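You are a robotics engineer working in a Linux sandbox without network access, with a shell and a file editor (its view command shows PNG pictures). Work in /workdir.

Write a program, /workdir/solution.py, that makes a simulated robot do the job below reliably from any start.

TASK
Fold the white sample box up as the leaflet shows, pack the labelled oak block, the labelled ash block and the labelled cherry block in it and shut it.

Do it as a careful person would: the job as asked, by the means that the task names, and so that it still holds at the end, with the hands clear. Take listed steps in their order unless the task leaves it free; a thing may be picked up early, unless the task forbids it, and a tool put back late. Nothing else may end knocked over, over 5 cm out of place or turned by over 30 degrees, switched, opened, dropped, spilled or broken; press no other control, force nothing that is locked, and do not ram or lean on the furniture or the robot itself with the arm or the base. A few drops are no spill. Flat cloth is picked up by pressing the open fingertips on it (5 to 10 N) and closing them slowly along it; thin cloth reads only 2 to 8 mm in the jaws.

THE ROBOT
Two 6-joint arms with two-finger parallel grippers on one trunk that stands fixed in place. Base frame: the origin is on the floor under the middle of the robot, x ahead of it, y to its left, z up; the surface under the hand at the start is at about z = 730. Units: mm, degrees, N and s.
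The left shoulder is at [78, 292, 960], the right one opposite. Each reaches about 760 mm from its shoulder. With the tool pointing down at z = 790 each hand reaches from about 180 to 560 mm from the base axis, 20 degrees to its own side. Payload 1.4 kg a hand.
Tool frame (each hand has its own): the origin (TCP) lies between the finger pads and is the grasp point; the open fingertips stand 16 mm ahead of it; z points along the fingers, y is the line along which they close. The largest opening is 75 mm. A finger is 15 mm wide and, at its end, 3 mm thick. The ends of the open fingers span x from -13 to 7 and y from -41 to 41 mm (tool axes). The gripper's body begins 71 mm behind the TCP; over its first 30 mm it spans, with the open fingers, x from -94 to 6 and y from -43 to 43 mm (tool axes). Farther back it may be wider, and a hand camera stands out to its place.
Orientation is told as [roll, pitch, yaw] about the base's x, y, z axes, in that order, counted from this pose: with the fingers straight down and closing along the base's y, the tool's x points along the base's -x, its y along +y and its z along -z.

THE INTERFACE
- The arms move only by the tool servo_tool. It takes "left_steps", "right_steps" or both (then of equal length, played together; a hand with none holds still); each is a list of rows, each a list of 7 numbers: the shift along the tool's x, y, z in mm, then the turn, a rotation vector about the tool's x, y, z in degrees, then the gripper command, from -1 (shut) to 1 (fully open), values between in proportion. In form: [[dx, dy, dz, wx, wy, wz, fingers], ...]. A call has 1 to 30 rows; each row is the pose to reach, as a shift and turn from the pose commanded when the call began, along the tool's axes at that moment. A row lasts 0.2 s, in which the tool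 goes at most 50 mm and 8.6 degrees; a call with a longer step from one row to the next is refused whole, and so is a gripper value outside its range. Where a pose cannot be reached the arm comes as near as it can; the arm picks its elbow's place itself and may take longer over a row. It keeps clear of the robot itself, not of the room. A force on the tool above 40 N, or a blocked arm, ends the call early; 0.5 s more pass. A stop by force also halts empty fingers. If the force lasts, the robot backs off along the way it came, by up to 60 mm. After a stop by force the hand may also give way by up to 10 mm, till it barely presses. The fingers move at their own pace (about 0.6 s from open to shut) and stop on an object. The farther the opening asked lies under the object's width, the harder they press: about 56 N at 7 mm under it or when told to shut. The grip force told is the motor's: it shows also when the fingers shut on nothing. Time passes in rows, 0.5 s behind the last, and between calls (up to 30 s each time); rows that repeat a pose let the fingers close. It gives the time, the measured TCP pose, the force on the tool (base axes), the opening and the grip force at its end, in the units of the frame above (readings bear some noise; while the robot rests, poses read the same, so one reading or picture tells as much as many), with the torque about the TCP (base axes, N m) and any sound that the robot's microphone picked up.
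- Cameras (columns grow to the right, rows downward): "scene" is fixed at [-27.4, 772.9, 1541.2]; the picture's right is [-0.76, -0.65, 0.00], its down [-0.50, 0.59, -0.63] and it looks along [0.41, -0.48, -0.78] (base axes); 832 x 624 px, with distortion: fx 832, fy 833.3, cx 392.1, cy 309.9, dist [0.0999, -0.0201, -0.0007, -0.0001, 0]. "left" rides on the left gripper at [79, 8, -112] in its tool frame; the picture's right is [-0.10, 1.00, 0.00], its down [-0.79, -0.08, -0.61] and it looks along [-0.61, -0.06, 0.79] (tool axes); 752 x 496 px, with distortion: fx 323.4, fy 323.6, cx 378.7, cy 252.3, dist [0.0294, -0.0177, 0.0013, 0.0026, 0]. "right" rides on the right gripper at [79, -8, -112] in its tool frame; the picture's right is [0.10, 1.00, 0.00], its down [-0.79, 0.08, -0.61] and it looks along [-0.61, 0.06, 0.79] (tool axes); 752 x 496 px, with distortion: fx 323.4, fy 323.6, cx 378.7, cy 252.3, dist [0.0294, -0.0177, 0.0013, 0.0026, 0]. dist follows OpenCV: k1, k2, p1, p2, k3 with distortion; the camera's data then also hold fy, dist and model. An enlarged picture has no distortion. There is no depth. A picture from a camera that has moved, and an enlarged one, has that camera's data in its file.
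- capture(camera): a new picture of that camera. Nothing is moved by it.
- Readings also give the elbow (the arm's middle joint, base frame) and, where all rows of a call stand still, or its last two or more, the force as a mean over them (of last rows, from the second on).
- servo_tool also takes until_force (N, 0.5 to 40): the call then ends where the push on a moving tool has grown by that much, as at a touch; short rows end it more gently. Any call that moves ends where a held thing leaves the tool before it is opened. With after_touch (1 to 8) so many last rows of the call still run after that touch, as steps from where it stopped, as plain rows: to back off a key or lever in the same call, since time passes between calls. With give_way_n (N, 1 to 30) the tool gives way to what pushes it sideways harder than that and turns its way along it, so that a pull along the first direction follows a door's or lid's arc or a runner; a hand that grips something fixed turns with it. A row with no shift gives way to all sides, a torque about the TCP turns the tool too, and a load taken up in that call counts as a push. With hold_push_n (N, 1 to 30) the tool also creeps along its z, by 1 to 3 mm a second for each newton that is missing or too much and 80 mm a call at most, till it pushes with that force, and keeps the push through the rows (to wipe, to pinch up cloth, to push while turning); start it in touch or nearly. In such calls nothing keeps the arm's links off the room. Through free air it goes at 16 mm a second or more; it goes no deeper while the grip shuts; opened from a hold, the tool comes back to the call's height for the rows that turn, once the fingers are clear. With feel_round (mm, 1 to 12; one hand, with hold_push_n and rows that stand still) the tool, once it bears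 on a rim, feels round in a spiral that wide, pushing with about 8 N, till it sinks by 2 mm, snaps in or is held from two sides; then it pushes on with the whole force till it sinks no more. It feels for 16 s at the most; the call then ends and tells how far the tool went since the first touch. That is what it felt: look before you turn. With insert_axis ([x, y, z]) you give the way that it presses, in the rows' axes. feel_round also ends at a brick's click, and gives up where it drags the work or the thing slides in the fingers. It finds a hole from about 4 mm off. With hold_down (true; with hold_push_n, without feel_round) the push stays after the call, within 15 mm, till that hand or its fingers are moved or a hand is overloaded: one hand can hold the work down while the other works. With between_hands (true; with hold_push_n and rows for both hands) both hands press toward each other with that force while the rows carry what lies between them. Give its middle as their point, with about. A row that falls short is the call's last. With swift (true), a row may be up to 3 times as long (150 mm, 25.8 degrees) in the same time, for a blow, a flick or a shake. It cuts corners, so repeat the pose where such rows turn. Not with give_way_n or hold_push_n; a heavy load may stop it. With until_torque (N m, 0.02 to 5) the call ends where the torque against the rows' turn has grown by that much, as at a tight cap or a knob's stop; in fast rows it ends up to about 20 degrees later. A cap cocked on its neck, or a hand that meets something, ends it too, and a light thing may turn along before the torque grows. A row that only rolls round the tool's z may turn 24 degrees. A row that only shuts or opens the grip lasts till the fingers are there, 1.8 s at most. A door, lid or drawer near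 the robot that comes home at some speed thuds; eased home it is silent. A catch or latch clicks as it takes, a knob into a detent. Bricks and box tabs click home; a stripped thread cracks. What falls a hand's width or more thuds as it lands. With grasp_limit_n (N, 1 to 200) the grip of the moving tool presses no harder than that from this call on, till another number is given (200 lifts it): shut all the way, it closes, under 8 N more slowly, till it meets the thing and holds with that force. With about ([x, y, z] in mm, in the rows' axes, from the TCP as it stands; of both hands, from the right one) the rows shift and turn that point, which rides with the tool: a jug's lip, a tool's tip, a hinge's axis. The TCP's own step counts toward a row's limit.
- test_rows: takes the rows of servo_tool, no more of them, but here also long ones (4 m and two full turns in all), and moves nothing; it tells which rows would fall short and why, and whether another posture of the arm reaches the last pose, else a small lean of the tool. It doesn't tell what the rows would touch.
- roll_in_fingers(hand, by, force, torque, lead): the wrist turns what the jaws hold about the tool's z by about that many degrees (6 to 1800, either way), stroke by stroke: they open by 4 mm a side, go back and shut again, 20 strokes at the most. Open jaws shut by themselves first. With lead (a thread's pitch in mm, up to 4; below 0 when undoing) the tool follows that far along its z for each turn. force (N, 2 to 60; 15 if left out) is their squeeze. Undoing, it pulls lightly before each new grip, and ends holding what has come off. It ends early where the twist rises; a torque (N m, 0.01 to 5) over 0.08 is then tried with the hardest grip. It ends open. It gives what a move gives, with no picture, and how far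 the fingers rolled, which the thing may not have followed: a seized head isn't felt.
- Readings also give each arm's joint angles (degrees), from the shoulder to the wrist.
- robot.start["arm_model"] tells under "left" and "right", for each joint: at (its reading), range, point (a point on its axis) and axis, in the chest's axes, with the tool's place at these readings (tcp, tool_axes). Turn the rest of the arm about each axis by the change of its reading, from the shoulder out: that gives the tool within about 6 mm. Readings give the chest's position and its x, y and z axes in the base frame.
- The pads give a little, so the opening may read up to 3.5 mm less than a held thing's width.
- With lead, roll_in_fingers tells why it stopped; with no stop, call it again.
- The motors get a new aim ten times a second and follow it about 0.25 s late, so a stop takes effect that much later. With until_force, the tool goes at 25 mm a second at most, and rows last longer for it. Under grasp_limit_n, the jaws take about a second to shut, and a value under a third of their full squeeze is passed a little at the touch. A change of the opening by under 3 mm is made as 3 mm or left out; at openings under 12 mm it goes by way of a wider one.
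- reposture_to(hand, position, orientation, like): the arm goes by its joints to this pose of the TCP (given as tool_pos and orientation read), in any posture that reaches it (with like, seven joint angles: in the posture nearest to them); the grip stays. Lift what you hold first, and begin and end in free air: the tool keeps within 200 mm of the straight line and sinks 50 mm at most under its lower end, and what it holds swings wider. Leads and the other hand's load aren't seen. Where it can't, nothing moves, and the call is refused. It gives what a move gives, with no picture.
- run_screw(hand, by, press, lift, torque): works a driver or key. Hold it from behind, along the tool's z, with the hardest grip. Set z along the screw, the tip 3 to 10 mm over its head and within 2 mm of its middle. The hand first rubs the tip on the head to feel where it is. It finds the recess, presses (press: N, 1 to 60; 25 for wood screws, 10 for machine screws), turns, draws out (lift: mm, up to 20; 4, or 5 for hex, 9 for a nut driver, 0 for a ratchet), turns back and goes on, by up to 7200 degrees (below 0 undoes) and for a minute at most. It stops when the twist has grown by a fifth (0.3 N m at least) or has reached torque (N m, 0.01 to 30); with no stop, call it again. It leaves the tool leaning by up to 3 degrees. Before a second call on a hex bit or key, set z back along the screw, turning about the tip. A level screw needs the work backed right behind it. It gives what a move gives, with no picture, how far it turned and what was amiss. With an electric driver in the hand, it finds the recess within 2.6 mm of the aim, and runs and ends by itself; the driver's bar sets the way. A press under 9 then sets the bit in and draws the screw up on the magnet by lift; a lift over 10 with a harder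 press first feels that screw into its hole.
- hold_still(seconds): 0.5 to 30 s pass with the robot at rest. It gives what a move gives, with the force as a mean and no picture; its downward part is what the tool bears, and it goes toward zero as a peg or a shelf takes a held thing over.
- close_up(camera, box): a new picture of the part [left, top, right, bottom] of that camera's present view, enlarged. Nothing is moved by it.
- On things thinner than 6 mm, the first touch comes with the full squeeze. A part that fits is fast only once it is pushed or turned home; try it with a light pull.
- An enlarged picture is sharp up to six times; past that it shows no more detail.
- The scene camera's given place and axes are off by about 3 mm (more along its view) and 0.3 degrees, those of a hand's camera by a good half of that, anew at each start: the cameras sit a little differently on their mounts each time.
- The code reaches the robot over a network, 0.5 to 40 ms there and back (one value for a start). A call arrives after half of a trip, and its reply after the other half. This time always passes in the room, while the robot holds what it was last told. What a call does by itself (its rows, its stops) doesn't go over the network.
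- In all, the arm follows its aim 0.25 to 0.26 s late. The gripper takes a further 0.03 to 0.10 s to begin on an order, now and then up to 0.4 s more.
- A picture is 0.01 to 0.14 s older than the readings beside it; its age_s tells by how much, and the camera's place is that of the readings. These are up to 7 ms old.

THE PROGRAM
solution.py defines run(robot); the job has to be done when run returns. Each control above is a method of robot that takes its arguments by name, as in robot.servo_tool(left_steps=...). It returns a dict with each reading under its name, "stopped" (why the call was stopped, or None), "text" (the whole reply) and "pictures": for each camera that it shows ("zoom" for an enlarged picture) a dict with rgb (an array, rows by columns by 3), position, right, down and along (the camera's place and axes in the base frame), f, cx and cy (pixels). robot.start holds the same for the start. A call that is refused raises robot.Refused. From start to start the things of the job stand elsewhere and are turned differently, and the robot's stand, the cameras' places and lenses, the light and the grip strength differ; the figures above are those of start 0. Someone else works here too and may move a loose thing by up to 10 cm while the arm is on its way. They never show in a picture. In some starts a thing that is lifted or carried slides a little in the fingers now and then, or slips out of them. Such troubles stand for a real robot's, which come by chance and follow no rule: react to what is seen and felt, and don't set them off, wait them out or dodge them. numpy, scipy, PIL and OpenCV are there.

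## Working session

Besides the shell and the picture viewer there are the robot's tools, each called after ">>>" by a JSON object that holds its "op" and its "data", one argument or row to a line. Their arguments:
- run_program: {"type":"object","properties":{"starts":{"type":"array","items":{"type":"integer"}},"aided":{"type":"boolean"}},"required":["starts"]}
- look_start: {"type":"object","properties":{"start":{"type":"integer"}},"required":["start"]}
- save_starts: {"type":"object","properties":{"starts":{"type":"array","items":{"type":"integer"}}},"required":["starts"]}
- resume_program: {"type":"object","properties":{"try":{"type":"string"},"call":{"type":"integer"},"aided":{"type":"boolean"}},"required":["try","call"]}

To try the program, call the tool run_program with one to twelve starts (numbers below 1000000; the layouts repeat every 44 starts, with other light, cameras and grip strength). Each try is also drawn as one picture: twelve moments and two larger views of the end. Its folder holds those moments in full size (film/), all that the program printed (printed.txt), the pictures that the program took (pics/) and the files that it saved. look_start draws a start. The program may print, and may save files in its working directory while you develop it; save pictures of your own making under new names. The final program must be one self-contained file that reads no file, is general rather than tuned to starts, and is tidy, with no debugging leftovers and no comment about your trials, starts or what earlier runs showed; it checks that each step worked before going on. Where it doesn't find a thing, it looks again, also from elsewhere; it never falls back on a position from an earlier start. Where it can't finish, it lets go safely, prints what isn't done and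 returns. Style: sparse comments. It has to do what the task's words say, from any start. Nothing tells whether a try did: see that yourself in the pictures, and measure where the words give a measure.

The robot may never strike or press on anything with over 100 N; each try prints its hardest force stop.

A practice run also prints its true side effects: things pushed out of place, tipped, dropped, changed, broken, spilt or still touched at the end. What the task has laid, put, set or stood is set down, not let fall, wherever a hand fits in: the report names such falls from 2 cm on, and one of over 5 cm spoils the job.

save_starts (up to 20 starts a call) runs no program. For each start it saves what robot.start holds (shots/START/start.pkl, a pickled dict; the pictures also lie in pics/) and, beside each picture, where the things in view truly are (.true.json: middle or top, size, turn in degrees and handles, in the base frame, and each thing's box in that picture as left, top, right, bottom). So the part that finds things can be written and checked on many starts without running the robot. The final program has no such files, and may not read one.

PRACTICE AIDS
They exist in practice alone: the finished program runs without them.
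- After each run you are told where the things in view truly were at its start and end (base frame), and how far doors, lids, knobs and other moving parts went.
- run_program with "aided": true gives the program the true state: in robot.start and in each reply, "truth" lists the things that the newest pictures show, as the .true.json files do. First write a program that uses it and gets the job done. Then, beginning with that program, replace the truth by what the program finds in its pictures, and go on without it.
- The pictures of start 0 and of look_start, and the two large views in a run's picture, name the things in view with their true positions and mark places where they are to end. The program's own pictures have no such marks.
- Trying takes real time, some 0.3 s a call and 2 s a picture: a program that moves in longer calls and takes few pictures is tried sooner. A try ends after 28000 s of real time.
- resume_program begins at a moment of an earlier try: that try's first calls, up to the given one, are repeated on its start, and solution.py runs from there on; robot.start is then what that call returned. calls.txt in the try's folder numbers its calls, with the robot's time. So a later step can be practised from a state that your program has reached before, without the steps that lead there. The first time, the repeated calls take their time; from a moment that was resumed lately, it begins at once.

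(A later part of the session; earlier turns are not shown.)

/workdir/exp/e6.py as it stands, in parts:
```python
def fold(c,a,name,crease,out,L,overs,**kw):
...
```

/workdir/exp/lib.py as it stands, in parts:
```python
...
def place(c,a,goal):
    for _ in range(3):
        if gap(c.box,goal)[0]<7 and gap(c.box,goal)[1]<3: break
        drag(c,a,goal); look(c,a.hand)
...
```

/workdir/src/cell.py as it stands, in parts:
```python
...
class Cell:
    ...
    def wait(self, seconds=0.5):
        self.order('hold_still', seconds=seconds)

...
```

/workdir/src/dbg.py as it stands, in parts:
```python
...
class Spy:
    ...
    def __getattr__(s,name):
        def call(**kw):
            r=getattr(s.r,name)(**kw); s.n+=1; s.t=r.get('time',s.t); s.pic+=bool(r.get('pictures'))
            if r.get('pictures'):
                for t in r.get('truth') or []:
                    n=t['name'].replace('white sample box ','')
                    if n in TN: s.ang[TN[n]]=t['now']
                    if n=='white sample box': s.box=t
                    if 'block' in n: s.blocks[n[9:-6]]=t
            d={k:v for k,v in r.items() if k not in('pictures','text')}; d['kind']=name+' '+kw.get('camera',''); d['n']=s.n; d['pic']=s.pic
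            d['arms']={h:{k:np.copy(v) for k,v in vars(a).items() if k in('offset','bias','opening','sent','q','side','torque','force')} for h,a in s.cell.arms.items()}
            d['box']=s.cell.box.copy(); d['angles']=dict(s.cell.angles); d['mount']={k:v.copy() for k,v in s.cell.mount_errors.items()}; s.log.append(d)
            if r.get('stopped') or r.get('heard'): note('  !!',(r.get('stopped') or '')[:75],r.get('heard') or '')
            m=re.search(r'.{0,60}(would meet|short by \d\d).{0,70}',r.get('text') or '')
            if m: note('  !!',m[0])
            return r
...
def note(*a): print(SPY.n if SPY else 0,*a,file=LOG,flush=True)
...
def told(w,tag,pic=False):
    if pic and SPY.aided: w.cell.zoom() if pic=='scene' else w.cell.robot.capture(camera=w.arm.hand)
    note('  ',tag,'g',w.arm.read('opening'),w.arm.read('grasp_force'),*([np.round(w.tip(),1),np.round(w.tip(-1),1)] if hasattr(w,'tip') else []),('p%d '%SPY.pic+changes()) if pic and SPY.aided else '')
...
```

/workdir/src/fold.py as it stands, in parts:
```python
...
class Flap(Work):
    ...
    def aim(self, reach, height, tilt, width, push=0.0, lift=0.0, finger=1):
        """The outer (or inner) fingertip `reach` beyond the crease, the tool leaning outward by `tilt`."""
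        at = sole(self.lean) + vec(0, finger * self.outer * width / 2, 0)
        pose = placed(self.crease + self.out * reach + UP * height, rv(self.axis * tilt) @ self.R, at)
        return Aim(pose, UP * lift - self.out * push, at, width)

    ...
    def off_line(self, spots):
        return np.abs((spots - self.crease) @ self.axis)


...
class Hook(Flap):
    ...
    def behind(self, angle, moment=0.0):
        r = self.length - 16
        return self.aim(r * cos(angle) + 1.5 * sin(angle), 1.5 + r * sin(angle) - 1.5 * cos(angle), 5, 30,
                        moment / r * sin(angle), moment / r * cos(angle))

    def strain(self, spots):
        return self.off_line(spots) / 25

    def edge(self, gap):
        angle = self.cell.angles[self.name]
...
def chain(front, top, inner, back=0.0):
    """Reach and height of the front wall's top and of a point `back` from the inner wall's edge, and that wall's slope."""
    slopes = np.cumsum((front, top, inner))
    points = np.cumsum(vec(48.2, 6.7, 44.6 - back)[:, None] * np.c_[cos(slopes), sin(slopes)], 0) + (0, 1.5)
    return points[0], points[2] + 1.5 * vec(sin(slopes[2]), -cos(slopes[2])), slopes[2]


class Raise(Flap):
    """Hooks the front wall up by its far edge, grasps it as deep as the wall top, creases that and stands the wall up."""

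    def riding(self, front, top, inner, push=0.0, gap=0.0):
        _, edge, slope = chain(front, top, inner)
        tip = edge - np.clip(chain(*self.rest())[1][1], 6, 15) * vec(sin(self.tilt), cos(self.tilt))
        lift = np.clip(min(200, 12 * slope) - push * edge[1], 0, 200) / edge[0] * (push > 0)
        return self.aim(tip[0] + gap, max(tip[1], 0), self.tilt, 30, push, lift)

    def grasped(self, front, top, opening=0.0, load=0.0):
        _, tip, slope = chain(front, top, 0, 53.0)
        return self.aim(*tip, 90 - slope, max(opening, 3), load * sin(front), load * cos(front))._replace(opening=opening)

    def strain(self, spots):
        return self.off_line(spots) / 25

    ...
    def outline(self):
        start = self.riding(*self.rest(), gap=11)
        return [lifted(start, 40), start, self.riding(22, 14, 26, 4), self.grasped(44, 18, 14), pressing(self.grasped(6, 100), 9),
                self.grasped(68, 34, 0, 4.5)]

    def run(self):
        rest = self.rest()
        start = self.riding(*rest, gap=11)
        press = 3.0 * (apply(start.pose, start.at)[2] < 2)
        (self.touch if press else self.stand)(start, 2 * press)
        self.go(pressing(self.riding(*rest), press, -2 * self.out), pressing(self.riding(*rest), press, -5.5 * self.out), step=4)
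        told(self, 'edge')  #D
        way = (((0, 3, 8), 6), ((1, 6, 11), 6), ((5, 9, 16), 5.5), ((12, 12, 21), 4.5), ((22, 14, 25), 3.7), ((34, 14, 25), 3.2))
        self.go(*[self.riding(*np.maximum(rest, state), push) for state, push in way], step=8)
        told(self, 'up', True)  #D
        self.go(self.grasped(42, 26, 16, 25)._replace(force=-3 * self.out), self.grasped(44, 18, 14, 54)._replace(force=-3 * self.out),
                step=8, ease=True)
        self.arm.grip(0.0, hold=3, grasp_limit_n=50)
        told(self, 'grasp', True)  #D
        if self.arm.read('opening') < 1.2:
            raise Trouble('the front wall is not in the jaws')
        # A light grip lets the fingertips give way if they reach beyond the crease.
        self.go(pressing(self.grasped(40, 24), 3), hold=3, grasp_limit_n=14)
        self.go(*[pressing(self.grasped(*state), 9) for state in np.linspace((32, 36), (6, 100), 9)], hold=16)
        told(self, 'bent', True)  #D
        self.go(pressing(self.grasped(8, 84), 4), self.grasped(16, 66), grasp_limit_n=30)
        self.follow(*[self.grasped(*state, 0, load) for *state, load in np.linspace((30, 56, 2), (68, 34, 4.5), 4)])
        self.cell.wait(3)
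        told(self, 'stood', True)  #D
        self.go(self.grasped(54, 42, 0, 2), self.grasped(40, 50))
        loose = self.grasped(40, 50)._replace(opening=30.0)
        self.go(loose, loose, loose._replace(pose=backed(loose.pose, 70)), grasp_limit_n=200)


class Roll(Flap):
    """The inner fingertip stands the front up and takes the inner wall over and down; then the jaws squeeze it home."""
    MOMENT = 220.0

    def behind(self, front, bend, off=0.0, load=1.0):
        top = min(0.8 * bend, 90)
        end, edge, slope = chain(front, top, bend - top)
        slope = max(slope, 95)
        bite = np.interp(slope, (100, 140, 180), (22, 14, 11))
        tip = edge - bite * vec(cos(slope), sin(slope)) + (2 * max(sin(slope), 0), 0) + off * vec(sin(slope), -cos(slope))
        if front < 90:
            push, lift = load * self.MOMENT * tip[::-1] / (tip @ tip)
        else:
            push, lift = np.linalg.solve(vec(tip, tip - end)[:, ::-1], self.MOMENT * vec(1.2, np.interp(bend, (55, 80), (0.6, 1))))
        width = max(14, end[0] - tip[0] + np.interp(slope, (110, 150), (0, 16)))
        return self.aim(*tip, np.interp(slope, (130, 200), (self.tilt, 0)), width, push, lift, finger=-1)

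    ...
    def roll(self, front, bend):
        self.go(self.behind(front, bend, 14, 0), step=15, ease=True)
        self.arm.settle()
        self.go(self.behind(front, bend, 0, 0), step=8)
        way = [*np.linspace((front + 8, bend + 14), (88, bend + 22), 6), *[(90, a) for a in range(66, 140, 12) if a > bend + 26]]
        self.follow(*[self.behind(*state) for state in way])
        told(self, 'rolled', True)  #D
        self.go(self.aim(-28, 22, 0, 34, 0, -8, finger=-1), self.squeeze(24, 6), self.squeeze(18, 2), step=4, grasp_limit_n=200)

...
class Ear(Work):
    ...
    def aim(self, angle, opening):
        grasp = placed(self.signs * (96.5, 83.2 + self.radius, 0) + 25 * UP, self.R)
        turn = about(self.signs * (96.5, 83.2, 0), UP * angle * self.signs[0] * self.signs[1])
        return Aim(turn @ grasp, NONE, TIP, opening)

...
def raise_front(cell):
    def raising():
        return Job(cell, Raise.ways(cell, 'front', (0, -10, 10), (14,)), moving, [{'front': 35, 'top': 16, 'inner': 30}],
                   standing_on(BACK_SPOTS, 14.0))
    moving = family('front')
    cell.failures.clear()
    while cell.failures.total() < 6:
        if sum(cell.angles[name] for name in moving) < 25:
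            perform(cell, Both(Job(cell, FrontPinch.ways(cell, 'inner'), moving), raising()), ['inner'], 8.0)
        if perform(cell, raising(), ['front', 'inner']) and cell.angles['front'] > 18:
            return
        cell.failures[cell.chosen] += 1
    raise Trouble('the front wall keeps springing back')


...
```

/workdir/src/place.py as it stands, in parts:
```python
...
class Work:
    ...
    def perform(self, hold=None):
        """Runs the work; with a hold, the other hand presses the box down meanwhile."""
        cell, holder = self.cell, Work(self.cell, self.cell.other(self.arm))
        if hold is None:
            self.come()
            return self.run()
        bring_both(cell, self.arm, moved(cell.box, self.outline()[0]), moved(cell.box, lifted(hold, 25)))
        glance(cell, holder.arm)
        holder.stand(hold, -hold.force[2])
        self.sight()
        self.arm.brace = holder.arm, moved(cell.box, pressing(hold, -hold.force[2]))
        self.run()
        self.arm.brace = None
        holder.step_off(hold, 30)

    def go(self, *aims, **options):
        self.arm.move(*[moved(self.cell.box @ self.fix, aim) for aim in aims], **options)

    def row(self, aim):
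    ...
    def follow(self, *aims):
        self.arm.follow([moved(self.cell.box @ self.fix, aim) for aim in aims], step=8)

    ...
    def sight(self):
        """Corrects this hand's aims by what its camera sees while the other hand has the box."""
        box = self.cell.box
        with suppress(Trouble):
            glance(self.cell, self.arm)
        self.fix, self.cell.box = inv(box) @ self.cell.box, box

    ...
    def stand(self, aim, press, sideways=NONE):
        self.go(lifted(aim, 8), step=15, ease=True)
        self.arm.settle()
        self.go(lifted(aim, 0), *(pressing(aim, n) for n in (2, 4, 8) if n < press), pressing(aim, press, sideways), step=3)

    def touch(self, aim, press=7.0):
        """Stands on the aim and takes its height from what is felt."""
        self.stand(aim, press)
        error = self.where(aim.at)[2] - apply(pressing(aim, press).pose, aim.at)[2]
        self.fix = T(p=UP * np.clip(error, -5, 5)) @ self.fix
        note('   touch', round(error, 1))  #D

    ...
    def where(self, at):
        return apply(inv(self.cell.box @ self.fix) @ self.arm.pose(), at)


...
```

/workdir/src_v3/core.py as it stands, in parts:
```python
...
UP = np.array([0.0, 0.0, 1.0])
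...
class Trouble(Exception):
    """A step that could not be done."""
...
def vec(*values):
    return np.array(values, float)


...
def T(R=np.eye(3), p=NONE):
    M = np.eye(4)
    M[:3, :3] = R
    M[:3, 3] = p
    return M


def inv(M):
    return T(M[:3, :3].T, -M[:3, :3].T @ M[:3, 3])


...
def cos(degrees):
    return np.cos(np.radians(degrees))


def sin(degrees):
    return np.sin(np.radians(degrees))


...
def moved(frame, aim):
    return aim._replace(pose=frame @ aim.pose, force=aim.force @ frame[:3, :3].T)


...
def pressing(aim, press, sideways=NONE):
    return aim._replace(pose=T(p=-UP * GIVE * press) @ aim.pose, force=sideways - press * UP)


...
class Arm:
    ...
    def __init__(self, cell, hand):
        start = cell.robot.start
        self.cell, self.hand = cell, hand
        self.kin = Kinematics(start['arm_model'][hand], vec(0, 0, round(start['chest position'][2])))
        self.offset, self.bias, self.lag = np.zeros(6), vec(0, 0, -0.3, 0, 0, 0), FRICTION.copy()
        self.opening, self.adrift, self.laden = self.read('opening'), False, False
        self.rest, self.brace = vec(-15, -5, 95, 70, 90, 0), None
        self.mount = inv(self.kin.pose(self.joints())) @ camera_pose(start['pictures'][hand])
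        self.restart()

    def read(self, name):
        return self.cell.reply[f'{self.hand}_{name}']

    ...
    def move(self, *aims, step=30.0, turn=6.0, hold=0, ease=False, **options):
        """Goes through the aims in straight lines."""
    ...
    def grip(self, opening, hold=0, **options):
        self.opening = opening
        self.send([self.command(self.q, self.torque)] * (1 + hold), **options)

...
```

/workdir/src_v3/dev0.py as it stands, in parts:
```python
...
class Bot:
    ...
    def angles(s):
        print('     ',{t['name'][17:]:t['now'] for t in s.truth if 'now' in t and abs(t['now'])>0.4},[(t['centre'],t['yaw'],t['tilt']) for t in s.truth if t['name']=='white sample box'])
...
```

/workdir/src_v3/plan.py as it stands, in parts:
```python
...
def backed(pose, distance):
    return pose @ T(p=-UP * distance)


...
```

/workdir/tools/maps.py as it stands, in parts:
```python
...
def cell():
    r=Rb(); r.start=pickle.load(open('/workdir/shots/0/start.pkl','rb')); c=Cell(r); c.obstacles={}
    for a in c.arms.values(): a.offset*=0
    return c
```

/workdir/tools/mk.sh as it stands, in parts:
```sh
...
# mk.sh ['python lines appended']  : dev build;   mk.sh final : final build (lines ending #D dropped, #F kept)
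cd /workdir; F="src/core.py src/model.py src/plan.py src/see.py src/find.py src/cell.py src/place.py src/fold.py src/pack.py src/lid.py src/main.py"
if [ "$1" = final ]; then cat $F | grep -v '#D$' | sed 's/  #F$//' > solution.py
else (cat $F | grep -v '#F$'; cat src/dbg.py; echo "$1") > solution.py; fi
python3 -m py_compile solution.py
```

```bash
cd /workdir && for s in 0 1 2 4 12 17; do awk '/ DO /{h=($0~/ left /)?"L":"R"} /touch/{ if($2=="touch") printf "%s%s ",h,$3; else printf "B%s ",$NF}' runs/076_start$s/log.txt; echo; grep -h -A2 calibrated runs/076_start$s/log.txt | cut -c1-170; done
```

```text
L-0.2 L-0.3 L-0.6 L-0.3 L1.3 L1.0 L1.1 L2.0 R-4.4 L-0.4 L-0.4 L-0.0 L0.9 L0.6 L0.6 L0.7 L1.0 L1.2 B-7.3 B-6.0 B-4.6 
39 calibrated 8 8 err [-1.8  1.8  0.3] leaflet [563. 287.] 67 slip [0.6, 0.51, 0.56, 0.14, 0.1, 0.11] min share 0.90
39    left [ 0.3 -0.6  1.  -0.8  0.1  0.4] [ 3.   0.8 -1.5 -0.1 -0.1 -0. ]
39    right [-0.5  1.5 -0.7  1.6 -0.4  3.6] [-2.   1.8  0.1 -0.1  0.   0. ]
L5.2 L5.6 L5.6 L4.9 L7.6 L7.7 L8.2 R-2.3 R-2.4 
40 calibrated 8 8 err [-0.4 -9.4 -0.8] leaflet [579. 143.] 69 slip [0.66, 0.8, 0.7, 0.21, 0.14, 0.12] min share 0.93
40    left [ 1.  -0.7  0.2 -1.6  0.2  2.2] [ 1.9 -2.3  5.8 -0.1 -0.1 -0. ]
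40    right [-0.4  0.6 -0.2  1.6  3.1 -5.6] [-0.9  1.3  1.3  0.  -0.  -0.1]
L-2.1 L-1.6 L-1.2 R-5.3 R-4.2 R-3.6 L-1.2 L-1.4 L-0.5 L-0.9 L-0.7 L-0.5 L-0.6 L-0.5 R-4.6 R-4.4 
39 calibrated 8 8 err [-6.9 -4.  -1.2] leaflet [579. 180.] 53 slip [0.63, 0.67, 0.67, 0.12, 0.12, 0.08] min share 0.92
39    left [ 2.2 -0.2  0.5 -1.4  2.5 -0. ] [-1.1 -1.  -0.5 -0.   0.1  0. ]
39    right [-1.6  0.7  0.7  3.3  0.3  2.6] [-1.4  0.3 -1.3  0.1  0.2  0. ]
L-2.4 L-2.0 L-2.7 L-2.1 L-1.7 L-2.8 L1.1 L1.4 L1.4 R2.3 R1.5 R2.4 R-2.3 L-2.5 L-1.6 L1.6 L1.8 L2.1 L1.7 L-0.9 L-1.2 L-0.8 L-0.1 L-0.9 B-2.7 B-2.7 B-3.0 B-3.4 
40 calibrated 8 7 err [-18.1  17.3   2.1] leaflet [557. 404.] 71 slip [0.74, 0.53, 1.08, 0.09, 0.11, 0.1] min share 0.95
40    left [-1.1  0.3  0.5  3.8  3.3 -0.4] [-0.7  0.5  3.6 -0.   0.1  0. ]
40    right [ 3.4 -0.9  1.6 -3.4  1.2  0.3] [-0.3  1.7  4.3 -0.   0.  -0. ]
L-0.7 L-1.1 L-1.2 L-0.2 L-0.0 L0.2 L0.0 L0.2 L0.1 R-3.7 R-3.6 R-4.0 R-3.3 R-3.8 R-4.0 
39 calibrated 8 8 err [-6.  -6.4 -0.2] leaflet [707. 143.] 42 slip [0.71, 0.63, 0.65, 0.15, 0.14, 0.13] min share 0.91
39    left [ 0.2 -0.3  0.8 -0.3 -1.6  1.2] [ 2.1 -2.2  0.  -0.3 -0.2  0. ]
39    right [-0.   0.7  0.1  2.2  2.5 -1.7] [-1.3  0.3 -1.8 -0.   0.1 -0. ]
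L1.0 L0.8 L1.3 L1.1 L0.7 L0.5 L0.7 L0.2 L-0.0 L0.4 L0.6 L-0.2 L-0.3 L0.0 L0.3 L0.3 L1.7 R-3.8 
39 calibrated 8 8 err [-4.  -3.8 -0.7] leaflet [765. 346.] 56 slip [0.97, 0.57, 0.6, 0.16, 0.13, 0.09] min share 0.86
39    left [ 1.9 -0.5  0.9 -0.5  2.  -1.6] [ 1.4 -1.  -0.9 -0.2 -0.1  0. ]
39    right [-0.6  1.7 -1.4  3.6  1.8  0.5] [-1.8  3.   0.7 -0.3 -0.1 -0. ]
```

```bash
cd /workdir && cat src/see.py
```

```text
# ---------------------------------------------------------------- seeing

# Points on edges, the way along each (the face lies to its left), and what they belong to.
Edges = namedtuple('Edges', 'points along owner cut')


def edges_of(outline, owner=0, creases=(), spacing=7.0, hole=False):
    a = np.array(outline, float)
    b = np.roll(a, -1, 0)
    sense = np.sign(np.sum(a[:, 0] * b[:, 1] - a[:, 1] * b[:, 0])) * (-1 if hole else 1)
    rows = []
    for i, (p, q) in enumerate(zip(a, b)):
        count = int(np.linalg.norm(q - p) / spacing)
        rows += [((*(p + (q - p) * (k + 1) / (count + 1)), 0), (*(sense * unit(q - p)), 0), owner, i not in creases)
                 for k in range(count)]
    return rows


def gathered(rows):
    return Edges(*map(np.array, zip(*rows)))


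def picked(table, index):
    return type(table)(*(column[index] for column in table))


def panel_map():
    plan = np.full((560, 320), -1, np.int16)
    for i, panel in enumerate(PANELS.values()):
        cv2.fillPoly(plan, [np.round((np.array(panel[3]) + (160, 200)) * 16).astype(np.int32)], i, shift=4)
    return plan


BLOOM = 0.25  # pixels by which white spreads
NAMES = list(PANELS)
PANEL_MAP = panel_map()
BLANK_EDGES = gathered([row for i, panel in enumerate(PANELS.values()) for row in edges_of(panel[3], i, panel[4])]
                       + [row for slot in SLOTS for row in edges_of(slot, hole=True)])
CARRIES = np.array([[name in family(crease) for crease in CREASES] for name in NAMES])


def box_edges(box, angles, eye, names=NAMES):
    """The edges of these panels at which white card meets something else, as seen from the eye."""
    frames = box @ np.array(list(panel_frames(angles).values()))
    points, along, owner, cut = picked(BLANK_EDGES, np.isin(BLANK_EDGES.owner, [NAMES.index(name) for name in names]))
    R, p = frames[:, :3, :3], frames[:, :3, 3]
    eyes = np.einsum('ki,kij->kj', eye - p, R)
    facing = np.sign(eyes[owner, 2:] - CARD / 2)
    out = np.cross(along, UP)
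    probes, points = points + 2.5 * out + UP * CARD / 2, points + UP * (1 + facing) * CARD / 2
    sight = eyes[owner] - points
    distance = np.linalg.norm(sight, axis=1)
    stripe = cut & ((sight * out).sum(1) > 0.22 * distance)
    points, along, probes = (np.einsum('nij,nj->ni', R[owner], x) for x in (points, along * facing, probes))
    rays = (probes + p[owner] - eye) @ R
    with np.errstate(all='ignore'):
        share = (CARD / 2 - eyes[:, 2:]) / rays[..., 2]
        hits = np.nan_to_num(eyes[:, None, :2] + share[..., None] * rays[..., :2] + (160.5, 200.5)).clip(0, (319, 559)).astype(int)
    index = np.arange(len(NAMES))[:, None]
    met = (PANEL_MAP[hits[..., 1], hits[..., 0]] == index) & (index != owner) & (share > 0)
    hidden = (met & (share < 1 - 2 / distance)).any(0)
    return picked(Edges(points + p[owner], along, owner, cut), ~hidden & (stripe | ~met.any(0)))


class View:
    """A picture, with the distance from each pixel to the nearest white edge of each direction."""
    BINS = 12

    def __init__(self, cell, name, picture):
        self.cell, self.name, self.arm, self.slip = cell, name, cell.arms.get(name), np.zeros(6)
        self.f, self.centre = vec(picture['f'], picture.get('fy', picture['f'])), vec(picture['cx'], picture['cy'])
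        self.rgb, self.mount = np.ascontiguousarray(picture['rgb']), camera_pose(picture)
        self.size = vec(*self.rgb.shape[1::-1])
        if picture.get('dist') is not None:
            K = np.r_[np.c_[np.diag(self.f), self.centre], [UP]]
            maps = cv2.initUndistortRectifyMap(K, np.array(picture['dist']), None, K, self.rgb.shape[1::-1], cv2.CV_32F)
            self.rgb = cv2.remap(self.rgb, *maps, cv2.INTER_CUBIC, borderMode=cv2.BORDER_REPLICATE)
        if self.arm:
            self.q = self.arm.kin.inverse((self.mount @ inv(self.arm.mount))[None])[0][0]
            self.mount = self.arm.mount
        self.locate()
        logs = np.log(cv2.GaussianBlur(self.rgb.astype(np.float32), (0, 0), 0.8) + 15)
        self.white = logs[..., 2] - 0.72 * logs[..., 0]
        self.covered = self.cover()
        self.distances = self.chamfer()

    def locate(self):
        self.carrier, self.axes, self.pivots = self.arm.kin.chain(self.q + self.arm.offset) if self.arm else (np.eye(4), 0, 0)
        error = self.cell.mount_errors[self.name] + self.slip
        self.pose = self.carrier @ T(rv(error[3:]) @ self.mount[:3, :3], self.mount[:3, 3] + error[:3])
        self.eye = self.pose[:3, 3]

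    def project(self, points):
        """Pixels and depths."""
        local = (points - self.eye) @ self.pose[:3, :3]
        return local[..., :2] / np.maximum(local[..., 2:], 1) * self.f + self.centre, local[..., 2]

    def cover(self):
        mask = np.zeros(self.white.shape, np.uint8)
        for arm in self.cell.arms.values():
            centres = balls(arm, arm.pose()[None], arm.read('opening'))[0]
            for centre, radius, pixel, depth in zip(centres, RADII, *self.project(centres)):
                if depth > radius + 8 and np.abs(pixel).max() < 5000:
                    size = self.f[0] * (radius + 2 + 5 * (arm is not self.arm)) * np.linalg.norm(centre - self.eye) / depth ** 2
                    cv2.circle(mask, tuple(np.round(pixel).astype(int).tolist()), int(size), 1, -1)
        slab = np.stack(np.meshgrid(np.linspace(-150, 170, 17), np.linspace(-435, 435, 30), (810, 857)), -1).reshape(-1, 3)
        pixels, depth = self.project(slab)
        if (depth > 30).any():
            cv2.fillConvexPoly(mask, cv2.convexHull(pixels[depth > 30].astype(np.int32)), 1)
        mask[:3], mask[-3:], mask[:, :3], mask[:, -3:] = 1, 1, 1, 1
        return mask > 0

    def chamfer(self):
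        dx, dy = (cv2.Sobel(self.white, cv2.CV_32F, *order) * 125 for order in ((1, 0), (0, 1)))
        edges = cv2.Canny(dx.astype(np.int16), dy.astype(np.int16), 26, 42, L2gradient=True) > 0
        rows, columns = np.nonzero(edges & ~self.covered)
        bins = np.arctan2(dy[rows, columns], dx[rows, columns]) / (2 * np.pi) * self.BINS
        maps = np.empty((self.BINS, *edges.shape), np.uint8)
        for k in range(self.BINS):
            mine, blank = np.abs(wrap(bins - k, self.BINS)) < 0.85, np.ones(edges.shape, np.uint8)
            blank[rows[mine], columns[mine]] = 0
            maps[k] = np.minimum(4 * cv2.distanceTransform(blank, cv2.DIST_L2, 3), 255)
        return maps

    def spots(self, points, along):
        """For edge points: pixels, the way to the white side, pixels per mm, and how much each counts."""
        pixels, depth = self.project(points)
        step = self.project(points + along)[0] - pixels
        length = np.linalg.norm(step, axis=-1) + 1e-9
        x, y = np.moveaxis((pixels + 0.5).clip(0, self.size - 1).astype(int), -1, 0)
        seen = (depth > 25) & ~self.covered[y, x]
        return pixels, step[..., ::-1] * (1, -1) / length[..., None], self.f[0] / np.maximum(depth, 25), seen * np.minimum(length * 1.4, 1)

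    def evidence(self, points, along, slack):
        """How well the picture bears each edge point out, give or take `slack` mm, and how much it counts."""
        pixels, inward, scale, weight = self.spots(points, along)
        x, y = np.moveaxis((pixels + 0.5).clip(0, self.size - 1).astype(int), -1, 0)
        k = np.round(np.arctan2(inward[..., 1], inward[..., 0]) / (2 * np.pi) * self.BINS).astype(int) % self.BINS
        return np.exp(-0.5 * (self.distances[k, y, x] / 4 / np.minimum(0.7 + slack * scale, 24)) ** 2), weight

    def score(self, points, along, slack, chance=0.3):
        found, weight = self.evidence(points, along, slack)
        return ((found - chance) * weight).sum(-1)

    def misfits(self, edges, slack):
        """How far (mm) the picture's edge lies from each edge point, and how moving the point shortens that."""
        pixels, inward, scale, weight = self.spots(edges.points, edges.along)
        reach = np.minimum(1.5 + slack * scale, 40)[:, None]
        steps = np.linspace(-1, 1, int(np.median(reach)) * 4 + 9) * 1.5 * reach

        def whiteness(shift):
            where = pixels[:, None] + (steps + shift)[..., None] * inward[:, None]
            return map_coordinates(self.white, (where[..., 1], where[..., 0]), order=1, mode='nearest')
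        rise = whiteness(0.75) - whiteness(-0.75)
        peak = (rise[:, 1:-1] >= rise[:, :-2]) & (rise[:, 1:-1] > rise[:, 2:]) & (rise[:, 1:-1] > 0.045)
        merit = peak * np.minimum(rise[:, 1:-1], 0.16) * np.exp(-0.5 * (steps[:, 1:-1] / reach * 1.5) ** 2)
        i, k = np.arange(len(rise)), merit.argmax(1) + 1
        before, top, after = rise[i, k - 1], rise[i, k], rise[i, k + 1]
        shift = steps[i, k] + (steps[:, 1] - steps[:, 0]) * np.clip((after - before) / (2 * (2 * top - before - after) + 1e-9), -1, 1)
        pull = np.c_[inward, -(inward * (pixels - self.centre) / self.f).sum(1)] @ self.pose[:3, :3].T
        return (shift + BLOOM) / scale, pull, weight * peak.any(1), scale


def camera_pose(picture):
    return T(squared(np.array([picture['right'], picture['down'], picture['along']]).T), picture['position'])


def turning(points, pull, axes, pivots):
    """How much a degree about each axis moves each point along its pull."""
    return np.radians(np.cross(points, pull) @ axes.T + pull @ np.cross(pivots, axes).T)


def search(views, edges, frame, span, turn, step):
    """The best place for a rigid thing within a span and turn of the frame; edges tells its edges from an eye."""
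    xs, ys = (np.arange(-(s // step), s // step + 1) * step for s in np.broadcast_to(span, 2))
    shifts = np.stack(np.meshgrid(xs, ys, [0.0]), -1).reshape(-1, 1, 3)
    yaws = np.linspace(-turn, turn, 2 * int(np.ceil(turn * 3.5 / step)) + 1)
    scores = np.zeros((len(yaws), len(shifts)))
    for view in views:
        points, along = edges(view.eye)[:2]
        some = slice(None, None, 1 + len(points) // 90)
        for row, yaw in zip(scores, yaws):
            M = about(frame[:3, 3], UP * yaw)
            row += some.step * view.score(apply(M, points[some]) + shifts, along[some] @ M[:3, :3].T, 0.7 * step, 0.35)
    i, k = np.unravel_index(scores.argmax(), scores.shape)
    return T(p=shifts[k, 0]) @ about(frame[:3, 3], UP * yaws[i]) @ frame, scores[i, k]


SLIP = {'scene': np.repeat([0.3, 0.02], 3), 'left': np.repeat([0.8, 0.13], 3), 'right': np.repeat([0.8, 0.13], 3)}
MOUNT = {'scene': np.repeat([6.0, 0.4], 3), 'left': np.repeat([2.5, 0.2], 3), 'right': np.repeat([2.5, 0.2], 3)}


def refine(cell, views, slacks, leeway, calibrate=False, shift=30.0, names=NAMES):
    """Fits the box's place and creases to the views, with the arms' and cameras' errors if asked; gives the doubts left."""
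    place, angles = vec(*cell.box[:2, 3], yaw_of(cell.box)), vec(*(cell.angles[name] for name in CREASES))
    unknowns = {'place': (place, place.copy(), shift * vec(1, 1, 0.3)),
                'angles': (angles, angles.copy(), vec(*(leeway.get(name, 0.01) for name in CREASES)))}
    for view in views:
        unknowns[view] = view.slip, 0.0, SLIP[view.name]
        if calibrate:
            unknowns[view.name] = cell.mount_errors[view.name], 0.0, MOUNT[view.name]
            if view.arm:
                unknowns[view.arm] = view.arm.offset, 0.0, np.full(6, 1.5)
    ends = np.cumsum([len(values) for values, _, _ in unknowns.values()])
    column = {key: slice(end - len(unknowns[key][0]), end) for key, end in zip(unknowns, ends)}
    firmness = np.concatenate([spread for _, _, spread in unknowns.values()]) ** -2.0
    for slack in slacks:
        frames = panel_frames(cell.angles)
        hinges = [(cell.box @ frames[name], *PANELS[name][1:3]) for name in CREASES]
        axes = np.array([M[:3, :2] @ axis for M, _, axis in hinges])
        pivots = np.array([apply(M, (*point, CARD / 2)) for M, point, _ in hinges])
        rows, errors, weights, noises = [], [], [], []
        for view in views:
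            edges = box_edges(cell.box, cell.angles, view.eye, names)
            error, pull, weight, scale = view.misfits(edges, slack)
            J, R = np.zeros((len(error), ends[-1])), view.carrier[:3, :3]
            J[:, column['place']] = np.c_[pull[:, :2], turning(edges.points, pull, UP[None], cell.box[None, :3, 3])]
            J[:, column['angles']] = turning(edges.points, pull, axes, pivots) * CARRIES[edges.owner]
            J[:, column[view]] = -np.c_[pull @ R, turning(edges.points, pull, R.T, view.eye[None])]
            if calibrate:
                J[:, column[view.name]] = J[:, column[view]]
                if view.arm:
                    J[:, column[view.arm]] = -turning(edges.points, pull, view.axes, view.pivots)
            rows, errors, weights = rows + [J], errors + [error], weights + [weight]
            noises.append(0.4 / scale + np.where(edges.cut, 0.25, 1.5) + slack / 6)
        J, error, weight, noise = map(np.concatenate, (rows, errors, weights, noises))
        strain = np.concatenate([middle - values for values, middle, _ in unknowns.values()]) * firmness
        change = np.zeros(ends[-1])
        for wide in (4, 2, 1.5, 1, 1):
            weighted = J.T * (0.3 * weight / (noise ** 2 + ((error - J @ change) / wide) ** 2))
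            information = weighted @ J + np.diag(firmness)
            change = np.linalg.solve(information, weighted @ error + strain)
        for key, (values, _, _) in unknowns.items():
            values += change[column[key]]
        cell.box = flat_pose(*place)
        cell.angles.update(zip(CREASES, angles))
        for view in views:
            view.locate()
    return dict(zip(['x', 'y', 'yaw'] + CREASES, np.sqrt(np.diag(np.linalg.inv(information)))))


def support(cell, views, names=NAMES):
    """How many edge points of these panels the views bear out, and which share that is of those in sight."""
    found = total = 0.0
    for view in views:
        edges = box_edges(cell.box, cell.angles, view.eye, names)
        evidence, weight = view.evidence(edges.points, edges.along, np.where(edges.cut, 1.0, 2.5))
        found, total = found + evidence @ weight, total + weight.sum()
    return found, found / (total + 1e-6)


def register(cell, views, view):
    """Adds a view of the flat blank to those from which the arms' and cameras' errors are learnt."""
    view.locate()
    seen, score = search([view], lambda eye: box_edges(cell.box, cell.angles, eye), cell.box, 54, 10, 9)
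    if score < 15:
        return
    back, R = cell.box @ inv(seen), view.carrier[:3, :3]
    view.slip[:] = np.r_[(apply(back, view.eye) - view.eye) @ R, turn_of(back[:3, :3]) @ R]
    view.locate()
    views.append(view)
    refine(cell, views, (9, 7, 5, 3, 2, 1.5), {}, True)
    if support(cell, [view])[1] < 0.6:
        views.pop().slip[:] = 0
        refine(cell, views, (7, 5, 3, 2, 1.5), {}, True)


def bent(name, angle):
    """The wall top is too narrow to be told from the inner wall, so the two share one bend."""
    top = float(np.clip(0.8 * (angle - 8), 0, 87))
    return {'top': top, 'inner': angle - top} if name == 'inner' else {name: angle}


def bend_of(angles, name):
    return angles[name] + (angles['top'] if name == 'inner' else 0)


def scan(cell, views, angles, name, loose):
    """The angles of this crease, and of those beyond it, that the views bear out best."""
    def score(trial):
        return sum(view.score(*box_edges(cell.box, trial, view.eye, names)[:2], 2.0) for view in views)
    names = [other for other in NAMES if not any(other in family(crease) for crease in loose if crease in family(name)[1:])]
    now, options = bend_of(angles, name), [angles]
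    if name in loose:
        low, high = (-90, 140) if 'ear' in name else (0, 190) if name == 'inner' else (-25, 140) if name == 'lid' else (0, 140)
        trials = np.arange(low, high, 1.5 if name == 'lid' else 3.0)
        options = [{**angles, **bent(name, angle)} for angle in trials]
        scores = np.r_[-np.inf, [score(option) for option in options] - 0.03 * np.abs(trials - now), -np.inf]
        peaks = np.flatnonzero((scores[1:-1] >= scores[:-2]) & (scores[1:-1] > scores[2:]) & (scores[1:-1] > scores.max() - 6))
        options = [options[i] for i in sorted(peaks, key=lambda i: -scores[i + 1])[:3]]
        options += [{**angles, name: angle} for angle in (0.0, 20.0, 90.0) if name == 'back']
    for child in family(name)[1:]:
        if child != 'top' and PANELS[child][0] in (name, 'top'):
            options = [scan(cell, views, option, child, loose) for option in options]
    names = NAMES
    return max(options, key=score) if len(options) > 1 else options[0]


def locate(cell, views, names=NAMES):
    """Finds the box by these panels: near its last place or, if the views don't bear that out, farther off."""
    def edges(eye):
        return box_edges(cell.box, cell.angles, eye, names)
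    last = cell.box
    near, score = cell.box, _ = search(views, edges, last, 20, 6, 4)
    refine(cell, views, (4, 2.5), {}, names=names)
    if support(cell, views, names)[1] < 0.72:
        far, rival = search(views, edges, search(views, edges, last, 130, 40, 10)[0], 12, 4, 4)
        cell.box = far if rival > score else near
        refine(cell, views, (4, 2.5), {}, names=names)


def track(cell, views, worked):
    """Finds the box and its creases again; those that were worked on may stand anyhow. Gives the doubts left."""
    locate(cell, views, [name for name in NAMES if not any(name in family(crease) for crease in worked)])
    loose = set(worked)
    for _ in range(2):
        for name in ('side+', 'side-', 'front', 'back'):
            cell.angles = dict(scan(cell, views, cell.angles, name, loose))
        leeway = {name: 10.0 if name in loose | {'top'} else 3.0 for name in CREASES if name not in cell.locked}
        doubts = refine(cell, views, (3, 2, 1.5), leeway)
        amiss = {name for name in set(leeway) - {'top'} for found, share in [support(cell, views, [name])]
                 if share < 0.5 and found > 8 * share + 1e-3}
        if amiss <= loose:
            break
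        loose |= amiss
    return doubts
```

```bash
cd /workdir && python3 - <<'E'
s=open('src/fold.py').read()
a=s.index('    def grasped(self, front, top, opening=0.0, load=0.0):'); b=s.index('    def strain(self, spots):\n        return self.off_line(spots) / 25\n\n    def rest')
s=s[:a]+'''    def grasped(self, front, top, opening=0.0, load=0.0, depth=54.0):
        _, tip, slope = chain(front, top, 0, depth)
        return self.aim(*tip, 90 - slope, max(opening, 3), load * sin(front), load * cos(front))._replace(opening=opening)

'''+s[b:]
s=s.replace('''self.grasped(44, 18, 14), pressing(self.grasped(6, 100), 9),
                self.grasped(68, 34, 0, 4.5)]''','''self.grasped(44, 18, 14), self.grasped(84, 6, 14, 4.5),
                pressing(self.grasped(20, 86), 8)]''')
a=s.index("        self.go(self.grasped(42, 26, 16, 25)"); b=s.index("class Roll(Flap)")
s=s[:a]+'''        self.go(self.grasped(42, 26, 16, 4, 25), self.grasped(44, 18, 14, 4, 48), step=8, ease=True)
        self.arm.grip(0.0, hold=2, grasp_limit_n=50)
        told(self, 'grasp', True)  #D
        if self.arm.read('opening') < 1.2:
            raise Trouble('the front wall is not in the jaws')
        self.follow(*[self.grasped(*state, 0, 4, 46) for state in np.linspace((54, 15), (84, 6), 4)])
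        self.cell.wait(3)
        told(self, 'stood', True)  #D
        self.go(self.grasped(78, 8, 0, 3, 46))
        self.go(self.grasped(78, 8, 14, 2.5, 46), self.grasped(78, 8, 14, 2.5, 55), step=4, hold=1)
        self.arm.grip(0.0, hold=2)
        # A light grip lets the fingertips give way where they reach beyond the crease.
        self.go(self.grasped(70, 16), hold=3, grasp_limit_n=14)
        told(self, 'deep', True)  #D
        self.go(*[pressing(self.grasped(*state), press) for *state, press in np.linspace((60, 28, 3), (20, 86, 8), 9)], hold=14)
        told(self, 'bent', True)  #D
        self.go(pressing(self.grasped(32, 62), 3), self.grasped(44, 46))
        loose = self.grasped(44, 46)._replace(opening=30.0)
        self.go(loose, loose, loose._replace(pose=backed(loose.pose, 70)), grasp_limit_n=200)


'''+s[b:]
s=s.replace('"""Hooks the front wall up by its far edge, grasps it as deep as the wall top, creases that and stands the wall up."""','"""Hooks the front wall up by its far edge, stands it up, and then grasps as deep as the wall top to crease that."""')
s=s.replace("bite = np.interp(slope, (100, 140, 180), (22, 14, 11))","bite = np.interp(slope, (100, 185, 215), (24, 21, 11))")
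s=s.replace("width = max(14, end[0] - tip[0] + np.interp(slope, (110, 150), (0, 16)))","width = max(14, end[0] - tip[0] + np.interp(slope, (110, 150, 190, 212), (0, 24, 24, 12)))")
s=s.replace('''        way = [*np.linspace((front + 8, bend + 14), (88, bend + 22), 6), *[(90, a) for a in range(66, 140, 12) if a > bend + 26]]
        self.follow(*[self.behind(*state) for state in way])
''','''        upright = min(1.3 * bend + 22, 120)
        way = [*np.linspace((front + 6, bend + 10, 0.3), (88, upright, 1), 6), *[(90, a, 1) for a in range(66, 140, 12) if a > upright + 4]]
        self.follow(*[self.behind(front, bend, 0, load) for front, bend, load in way])
''')
s=s.replace("if sum(cell.angles[name] for name in moving) < 25:","if sum(cell.angles[name] for name in moving) < 10 + 4 * cell.failures.total():")
open('src/fold.py','w').write(s)

s=open('src/place.py').read()
s=s.replace('''        holder.stand(hold, -hold.force[2])
        self.sight()''','''        holder.touch(hold, -hold.force[2])
        holder.go(pressing(hold, -hold.force[2]))
        self.sight()''')
s=s.replace('''    def go(self, *aims, **options):
        self.arm.move(*[moved(self.cell.box @ self.fix, aim) for aim in aims], **options)
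''','''    def frame(self):
        return T(p=UP * self.arm.floor) @ self.cell.box @ self.fix

    def go(self, *aims, **options):
        self.arm.move(*[moved(self.frame(), aim) for aim in aims], **options)
''').replace("moved(self.cell.box @ self.fix, aim)","moved(self.frame(), aim)").replace("inv(self.cell.box @ self.fix)","inv(self.frame())")
s=s.replace('''        """Stands on the aim and takes its height from what is felt."""''','''        """Stands on the aim, and learns from what is felt how this arm's heights are off."""''')
s=s.replace('''        self.fix = T(p=UP * np.clip(error, -5, 5)) @ self.fix
        note('   touch', round(error, 1))  #D''','''        self.arm.floor = np.clip(self.arm.floor + np.clip(error, -6, 6), -9, 9)
        note('   touch', self.arm.hand, round(error, 1), round(self.arm.floor, 1))  #D''')
open('src/place.py','w').write(s)
s=open('src/core.py').read()
s=s.replace("self.rest, self.brace = vec(-15, -5, 95, 70, 90, 0), None","self.rest, self.brace, self.floor = vec(-15, -5, 95, 70, 90, 0), None, 0.0")
open('src/core.py','w').write(s)
s=open('src/dbg.py').read()
s=s.replace(r"(would meet|short by \d\d).{0,70}",r"(would meet|short by).{0,110}")
open('src/dbg.py','w').write(s)
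E
tools/mk.sh && tools/fakes.sh 2; tools/mk.sh 'RESUME=("077_start2",590,3); STOP=5; LIMIT=660'
```

```text
2 OK;
```

>>> {"op": "resume_program", "data": {
  "try": "077_start2",
  "call": 590,
  "aided": true
}}

```text
start 2: the program ran to its end; ended at 1293 s after 120 calls; force stops 0; side effects: none; picture: runs/080_start2/film.png
truly, at the start (base frame, mm): white sample box middle [312.0, 55.0, 731.0], turned 20.0 degrees; labelled oak block middle [346.0, -227.0, 751.0], turned -100.0 degrees; white sample box inside top [311.0, 57.0, 733.0], turned 20.0 degrees; labelled ash block middle [425.0, -241.0, 751.0], turned -100.0 degrees; labelled cherry block middle [504.0, -254.0, 751.0], turned -100.0 degrees; white sample box left side middle [199.0, 13.0, 731.0], turned to 0.0 degrees (shut 90.0, open 0.0); white sample box front wall middle [351.0, -49.0, 731.0], turned to -0.0 degrees (shut 90.0, open 0.0); white sample box left front ear middle [238.0, -92.0, 731.0], turned to -0.0 degrees (shut 90.0, open 0.0); white sample box wall top middle [360.0, -75.0, 731.0], turned to -0.0 degrees (shut 90.0, open 0.0); white sample box back wall middle [273.0, 159.0, 731.0], turned to -0.0 degrees (shut 90.0, open 0.0); white sample box left back ear middle [161.0, 116.0, 731.0], turned to 0.0 degrees (shut 90.0, open 0.0); white sample box inner wall middle [370.0, -100.0, 731.0], turned to 0.0 degrees (shut 90.0, open 0.0); order board middle [425.0, -241.0, 736.0], turned -100.0 degrees; white sample box right side middle [425.0, 97.0, 731.0], turned to 0.0 degrees (shut 90.0, open 0.0); white sample box right front ear middle [464.0, -8.0, 731.0], turned to -0.0 degrees (shut 90.0, open 0.0); white sample box right back ear middle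 [387.0, 200.0, 731.0], turned to 0.0 degrees (shut 90.0, open 0.0)
truly, at the end (base frame, mm): white sample box middle [344.0, 74.0, 731.0], turned 29.0 degrees; labelled oak block middle [346.0, -228.0, 751.0], turned -99.0 degrees; white sample box inside top [343.0, 75.0, 733.0], turned 29.0 degrees; labelled ash block middle [425.0, -241.0, 751.0], turned -99.0 degrees; labelled cherry block middle [504.0, -254.0, 751.0], turned -99.0 degrees; white sample box left back ear middle [238.0, 116.0, 759.0], turned to 80.5 degrees (shut 90.0, open 0.0); white sample box left side middle [256.0, 26.0, 755.0], turned to 82.3 degrees (shut 90.0, open 0.0); white sample box left front ear middle [323.0, -37.0, 759.0], turned to 81.3 degrees (shut 90.0, open 0.0); white sample box inner wall middle [389.0, -10.0, 789.0], turned to 37.2 degrees (shut 90.0, open 0.0); white sample box left lid wing middle [142.0, 213.0, 732.0], turned to 0.3 degrees (shut 90.0, open 0.0); white sample box back wall middle [291.0, 171.0, 731.0], turned to -0.0 degrees (shut 90.0, open 0.0); white sample box lid middle [241.0, 264.0, 731.0], turned to -0.0 degrees (shut 90.0, open 0.0); white sample box wall top middle [399.0, -28.0, 772.0], turned to 57.1 degrees (shut 90.0, open 0.0); white sample box right back ear middle [365.0, 188.0, 758.0], turned to 74.5 degrees (shut 90.0, open 0.0); white sample box front wall middle [393.0, -16.0, 750.0], turned to 51.5 degrees (shut 90.0, open 0.0); white sample box lid flap middle [192.0, 352.0, 732.0], turned to 0.0 degrees (shut 90.0, open 0.0)
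truly, parts that move: white sample box left side turns from 90 (shut) to 0 (open) degrees: 0 at the start, 0 to 91.7 on the way, 82.3 at the end; white sample box front wall turns from 90 (shut) to 0 (open) degrees: -0 at the start, -0 to 92.1 on the way, 51.5 at the end; white sample box left front ear turns from 90 (shut) to 0 (open) degrees: -0 at the start, -0 to 114.2 on the way, 81.3 at the end; white sample box wall top turns from 90 (shut) to 0 (open) degrees: -0 at the start, -2.3 to 96.9 on the way, 57.1 at the end; white sample box back wall turns from 90 (shut) to 0 (open) degrees: -0 at the start, -0.4 to 0.3 on the way, -0 at the end; white sample box left back ear turns from 90 (shut) to 0 (open) degrees: 0 at the start, 0 to 80.6 on the way, 80.5 at the end; white sample box inner wall turns from 90 (shut) to 0 (open) degrees: 0 at the start, 0 to 66.5 on the way, 37.2 at the end; white sample box right side turns from 90 (shut) to 0 (open) degrees: 0 at the start, 0 to 92.1 on the way, 83.5 at the end
[{'front': 85, 'top': 30, 'inner': 60}],
    ~~~~~~~^^^^^^^^^^^^^^^^^^^^^^^^^^^^^^^^^^^^^^^^^^^^^^^^^^^^^^^^^^^^^^^^^^^^^^^^^^^^^^^^^^^^^^^^^^^^^^^^^^^^^^^^^^^^^^^^
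                      standing_on(BACK_SPOTS, 16.0), on_ridge()), ['front', 'inner'])
                      ^^^^^^^^^^^^^^^^^^^^^^^^^^^^^^^^^^^^^^^^^^^^^^^^^^^^^^^^^^^^^^^
  File "solution.py", line 1602, in perform
    checkpoint(cell)  #D
    ~~~~~~~~~~^^^^^^
  File "solution.py", line 2558, in checkpoint
    if LIMIT and SPY.n>LIMIT: raise KeyError('limit')
                              ^^^^^^^^^^^^^^^^^^^^^^^
KeyError: 'limit'
```

```bash
cd /workdir; cat runs/080_start2/log.txt | cut -c1-220 | head -60
```

```text
590 == raising the front wall t0 cpu0 wall0
590 -- ck
590 -- ck
590 DO Raise front right [0.0, 1.0, 0.0, 14.0] score 23 hold [ 0. 65.] [ 0.  -0.6 -0.8] -14.0 at [360.  51.  19.]
595   glance p2 [ 1.   0.  -0.2] sup 103 0.95
599    touch left -1.7 -1.7
603   glance p4 [-2.6 -1.  -0.1] sup 64 0.96
606    touch right -4.8 -4.8
607    edge g 30.8 2.4 [93.4 -0.1] [63.6  7.7] 
609    up g 30.6 1.3 [56.2 68.1] [26.5 75.6] p5 inner=28 be-=81 top=12 be+=75 front=32 side-=82 fe+=80 side+=84 fe-=80 box(368, 57, 20, 0)
612    grasp g 2.1 50.5 [34.  48.6] [32.1 49.6] p6 inner=10 top=0 front=51 side+=82
618    stood g 2.1 51.5 [ 1.6 60.7] [-0.5 60.8] p7 inner=6 top=-2 front=85 side-=80 fe+=89 side+=80 fe-=88
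623    deep g 3.0 15.0 [14.2 47.7] [11.2 48. ] p8 top=5 front=76 fe+=86 fe-=86
625    bent g 4.1 9.9 [48.8  7.2] [44.9  6.1] p9 inner=22 top=81 front=3 fe+=80 fe-=80
634 check p12 t1151 sup 542 0.93 err [-7.1 -5.3 -1.4] front~27.9+-0.9 inner~55.2+-6.1 | inner=12 top=44 front=27 
634 == locking the front wall t1151 cpu3 wall78
634 -- ck
634 -- ck
634    searched 49 17 (array([345.,  75.]), 27)
634   carry left side+ (0, -1, 0) 27 1.0
639   glance p14 [ 1.5 -0.3  0.3] sup 79 0.96
642    wall g 2.1 59.2 
654 check p17 t1209 sup 505 0.93 err [-6.3 -4.8 -1.8] side+~83.4+-0.4 side-~81.8+-0.5 | side+=84 box(344, 77, 29, 0) BAD front:17/27
654 DO Roll front right [-40.0, 1.0, 10.0, 8.0] score 17 hold [ 0. 65.] [-0.5 -0.5 -0.7] -16.0 hold [ 72.  -82.5] [-0.6 -0.2 -0.8] -22.0 at [338.  72.  27.]
659   glance p19 [-0.5 -0.6 -0.3] sup 102 0.80
663    touch left -0.1 -1.9
667   glance p21 [ 0.  -1.  -0.2] sup 149 0.84
680    rolled g 42.3 0.0 [13.3 43.9] [-29.   43.7] p22 inner=28 top=77 front=91 side-=92 fe+=100 side+=90 fe-=109
682    hard g 9.4 58.7 [ 1.  45.3] [-8.4 45.5] 
689   glance p24 [-0.1 -0.5  0. ] sup 59 0.77
690    held g 9.2 58.2 [-0.1 43.9] [-9.3 44.1] p25 inner=66 top=94 front=89 side-=90 fe+=90 fe-=90
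693    ridge g 9.2 58.9 [ 0.1 43.9] [-9.1 44.1] p26 inner=64
693    presser [ 74.9 -80.7  46.1] [2.7, 0.2, 23.9]
699    down g 20.2 12.9 [-0.6 14.5] [-20.7  15.4] p27 inner=62 top=97
699    presser [ 75.2 -81.1  46.5] [-0.4, 1.4, 24.7]
703    open g 75.0 0.0 [29.6 20.2] [-45.4  22.7] p28 inner=37 top=57 front=55 side-=82 fe+=83 side+=84 fe-=82 box(345, 73, 29, 0)
710 check p31 t1292 sup 735 0.93 err [-6.6 -5.2 -1.9] front~51.8+-0.9 inner~94.8+-3.7 | front=52 
710 -- ck
710 Traceback (most recent call last):
  File "solution.py", line 2576, in run
    try: _run(robot)
         ~~~~^^^^^^^
  File "solution.py", line 2487, in run
    steps[0][1](cell)
    ~~~~~~~~~~~^^^^^^
  File "solution.py", line 2083, in roll_front
    perform(cell, Job(cell, works, family('front') + ['front ear+', 'front ear-'], [{'front': 85, 'top': 30, 'inner': 60}],
    ~~~~~~~^^^^^^^^^^^^^^^^^^^^^^^^^^^^^^^^^^^^^^^^^^^^^^^^^^^^^^^^^^^^^^^^^^^^^^^^^^^^^^^^^^^^^^^^^^^^^^^^^^^^^^^^^^^^^^^^
                      standing_on(BACK_SPOTS, 16.0), on_ridge()), ['front', 'inner'])
                      ^^^^^^^^^^^^^^^^^^^^^^^^^^^^^^^^^^^^^^^^^^^^^^^^^^^^^^^^^^^^^^^
  File "solution.py", line 1602, in perform
    checkpoint(cell)  #D
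    ~~~~~~~~~~^^^^^^
  File "solution.py", line 2558, in checkpoint
    if LIMIT and SPY.n>LIMIT: raise KeyError('limit')
                              ^^^^^^^^^^^^^^^^^^^^^^^
KeyError: 'limit'
```

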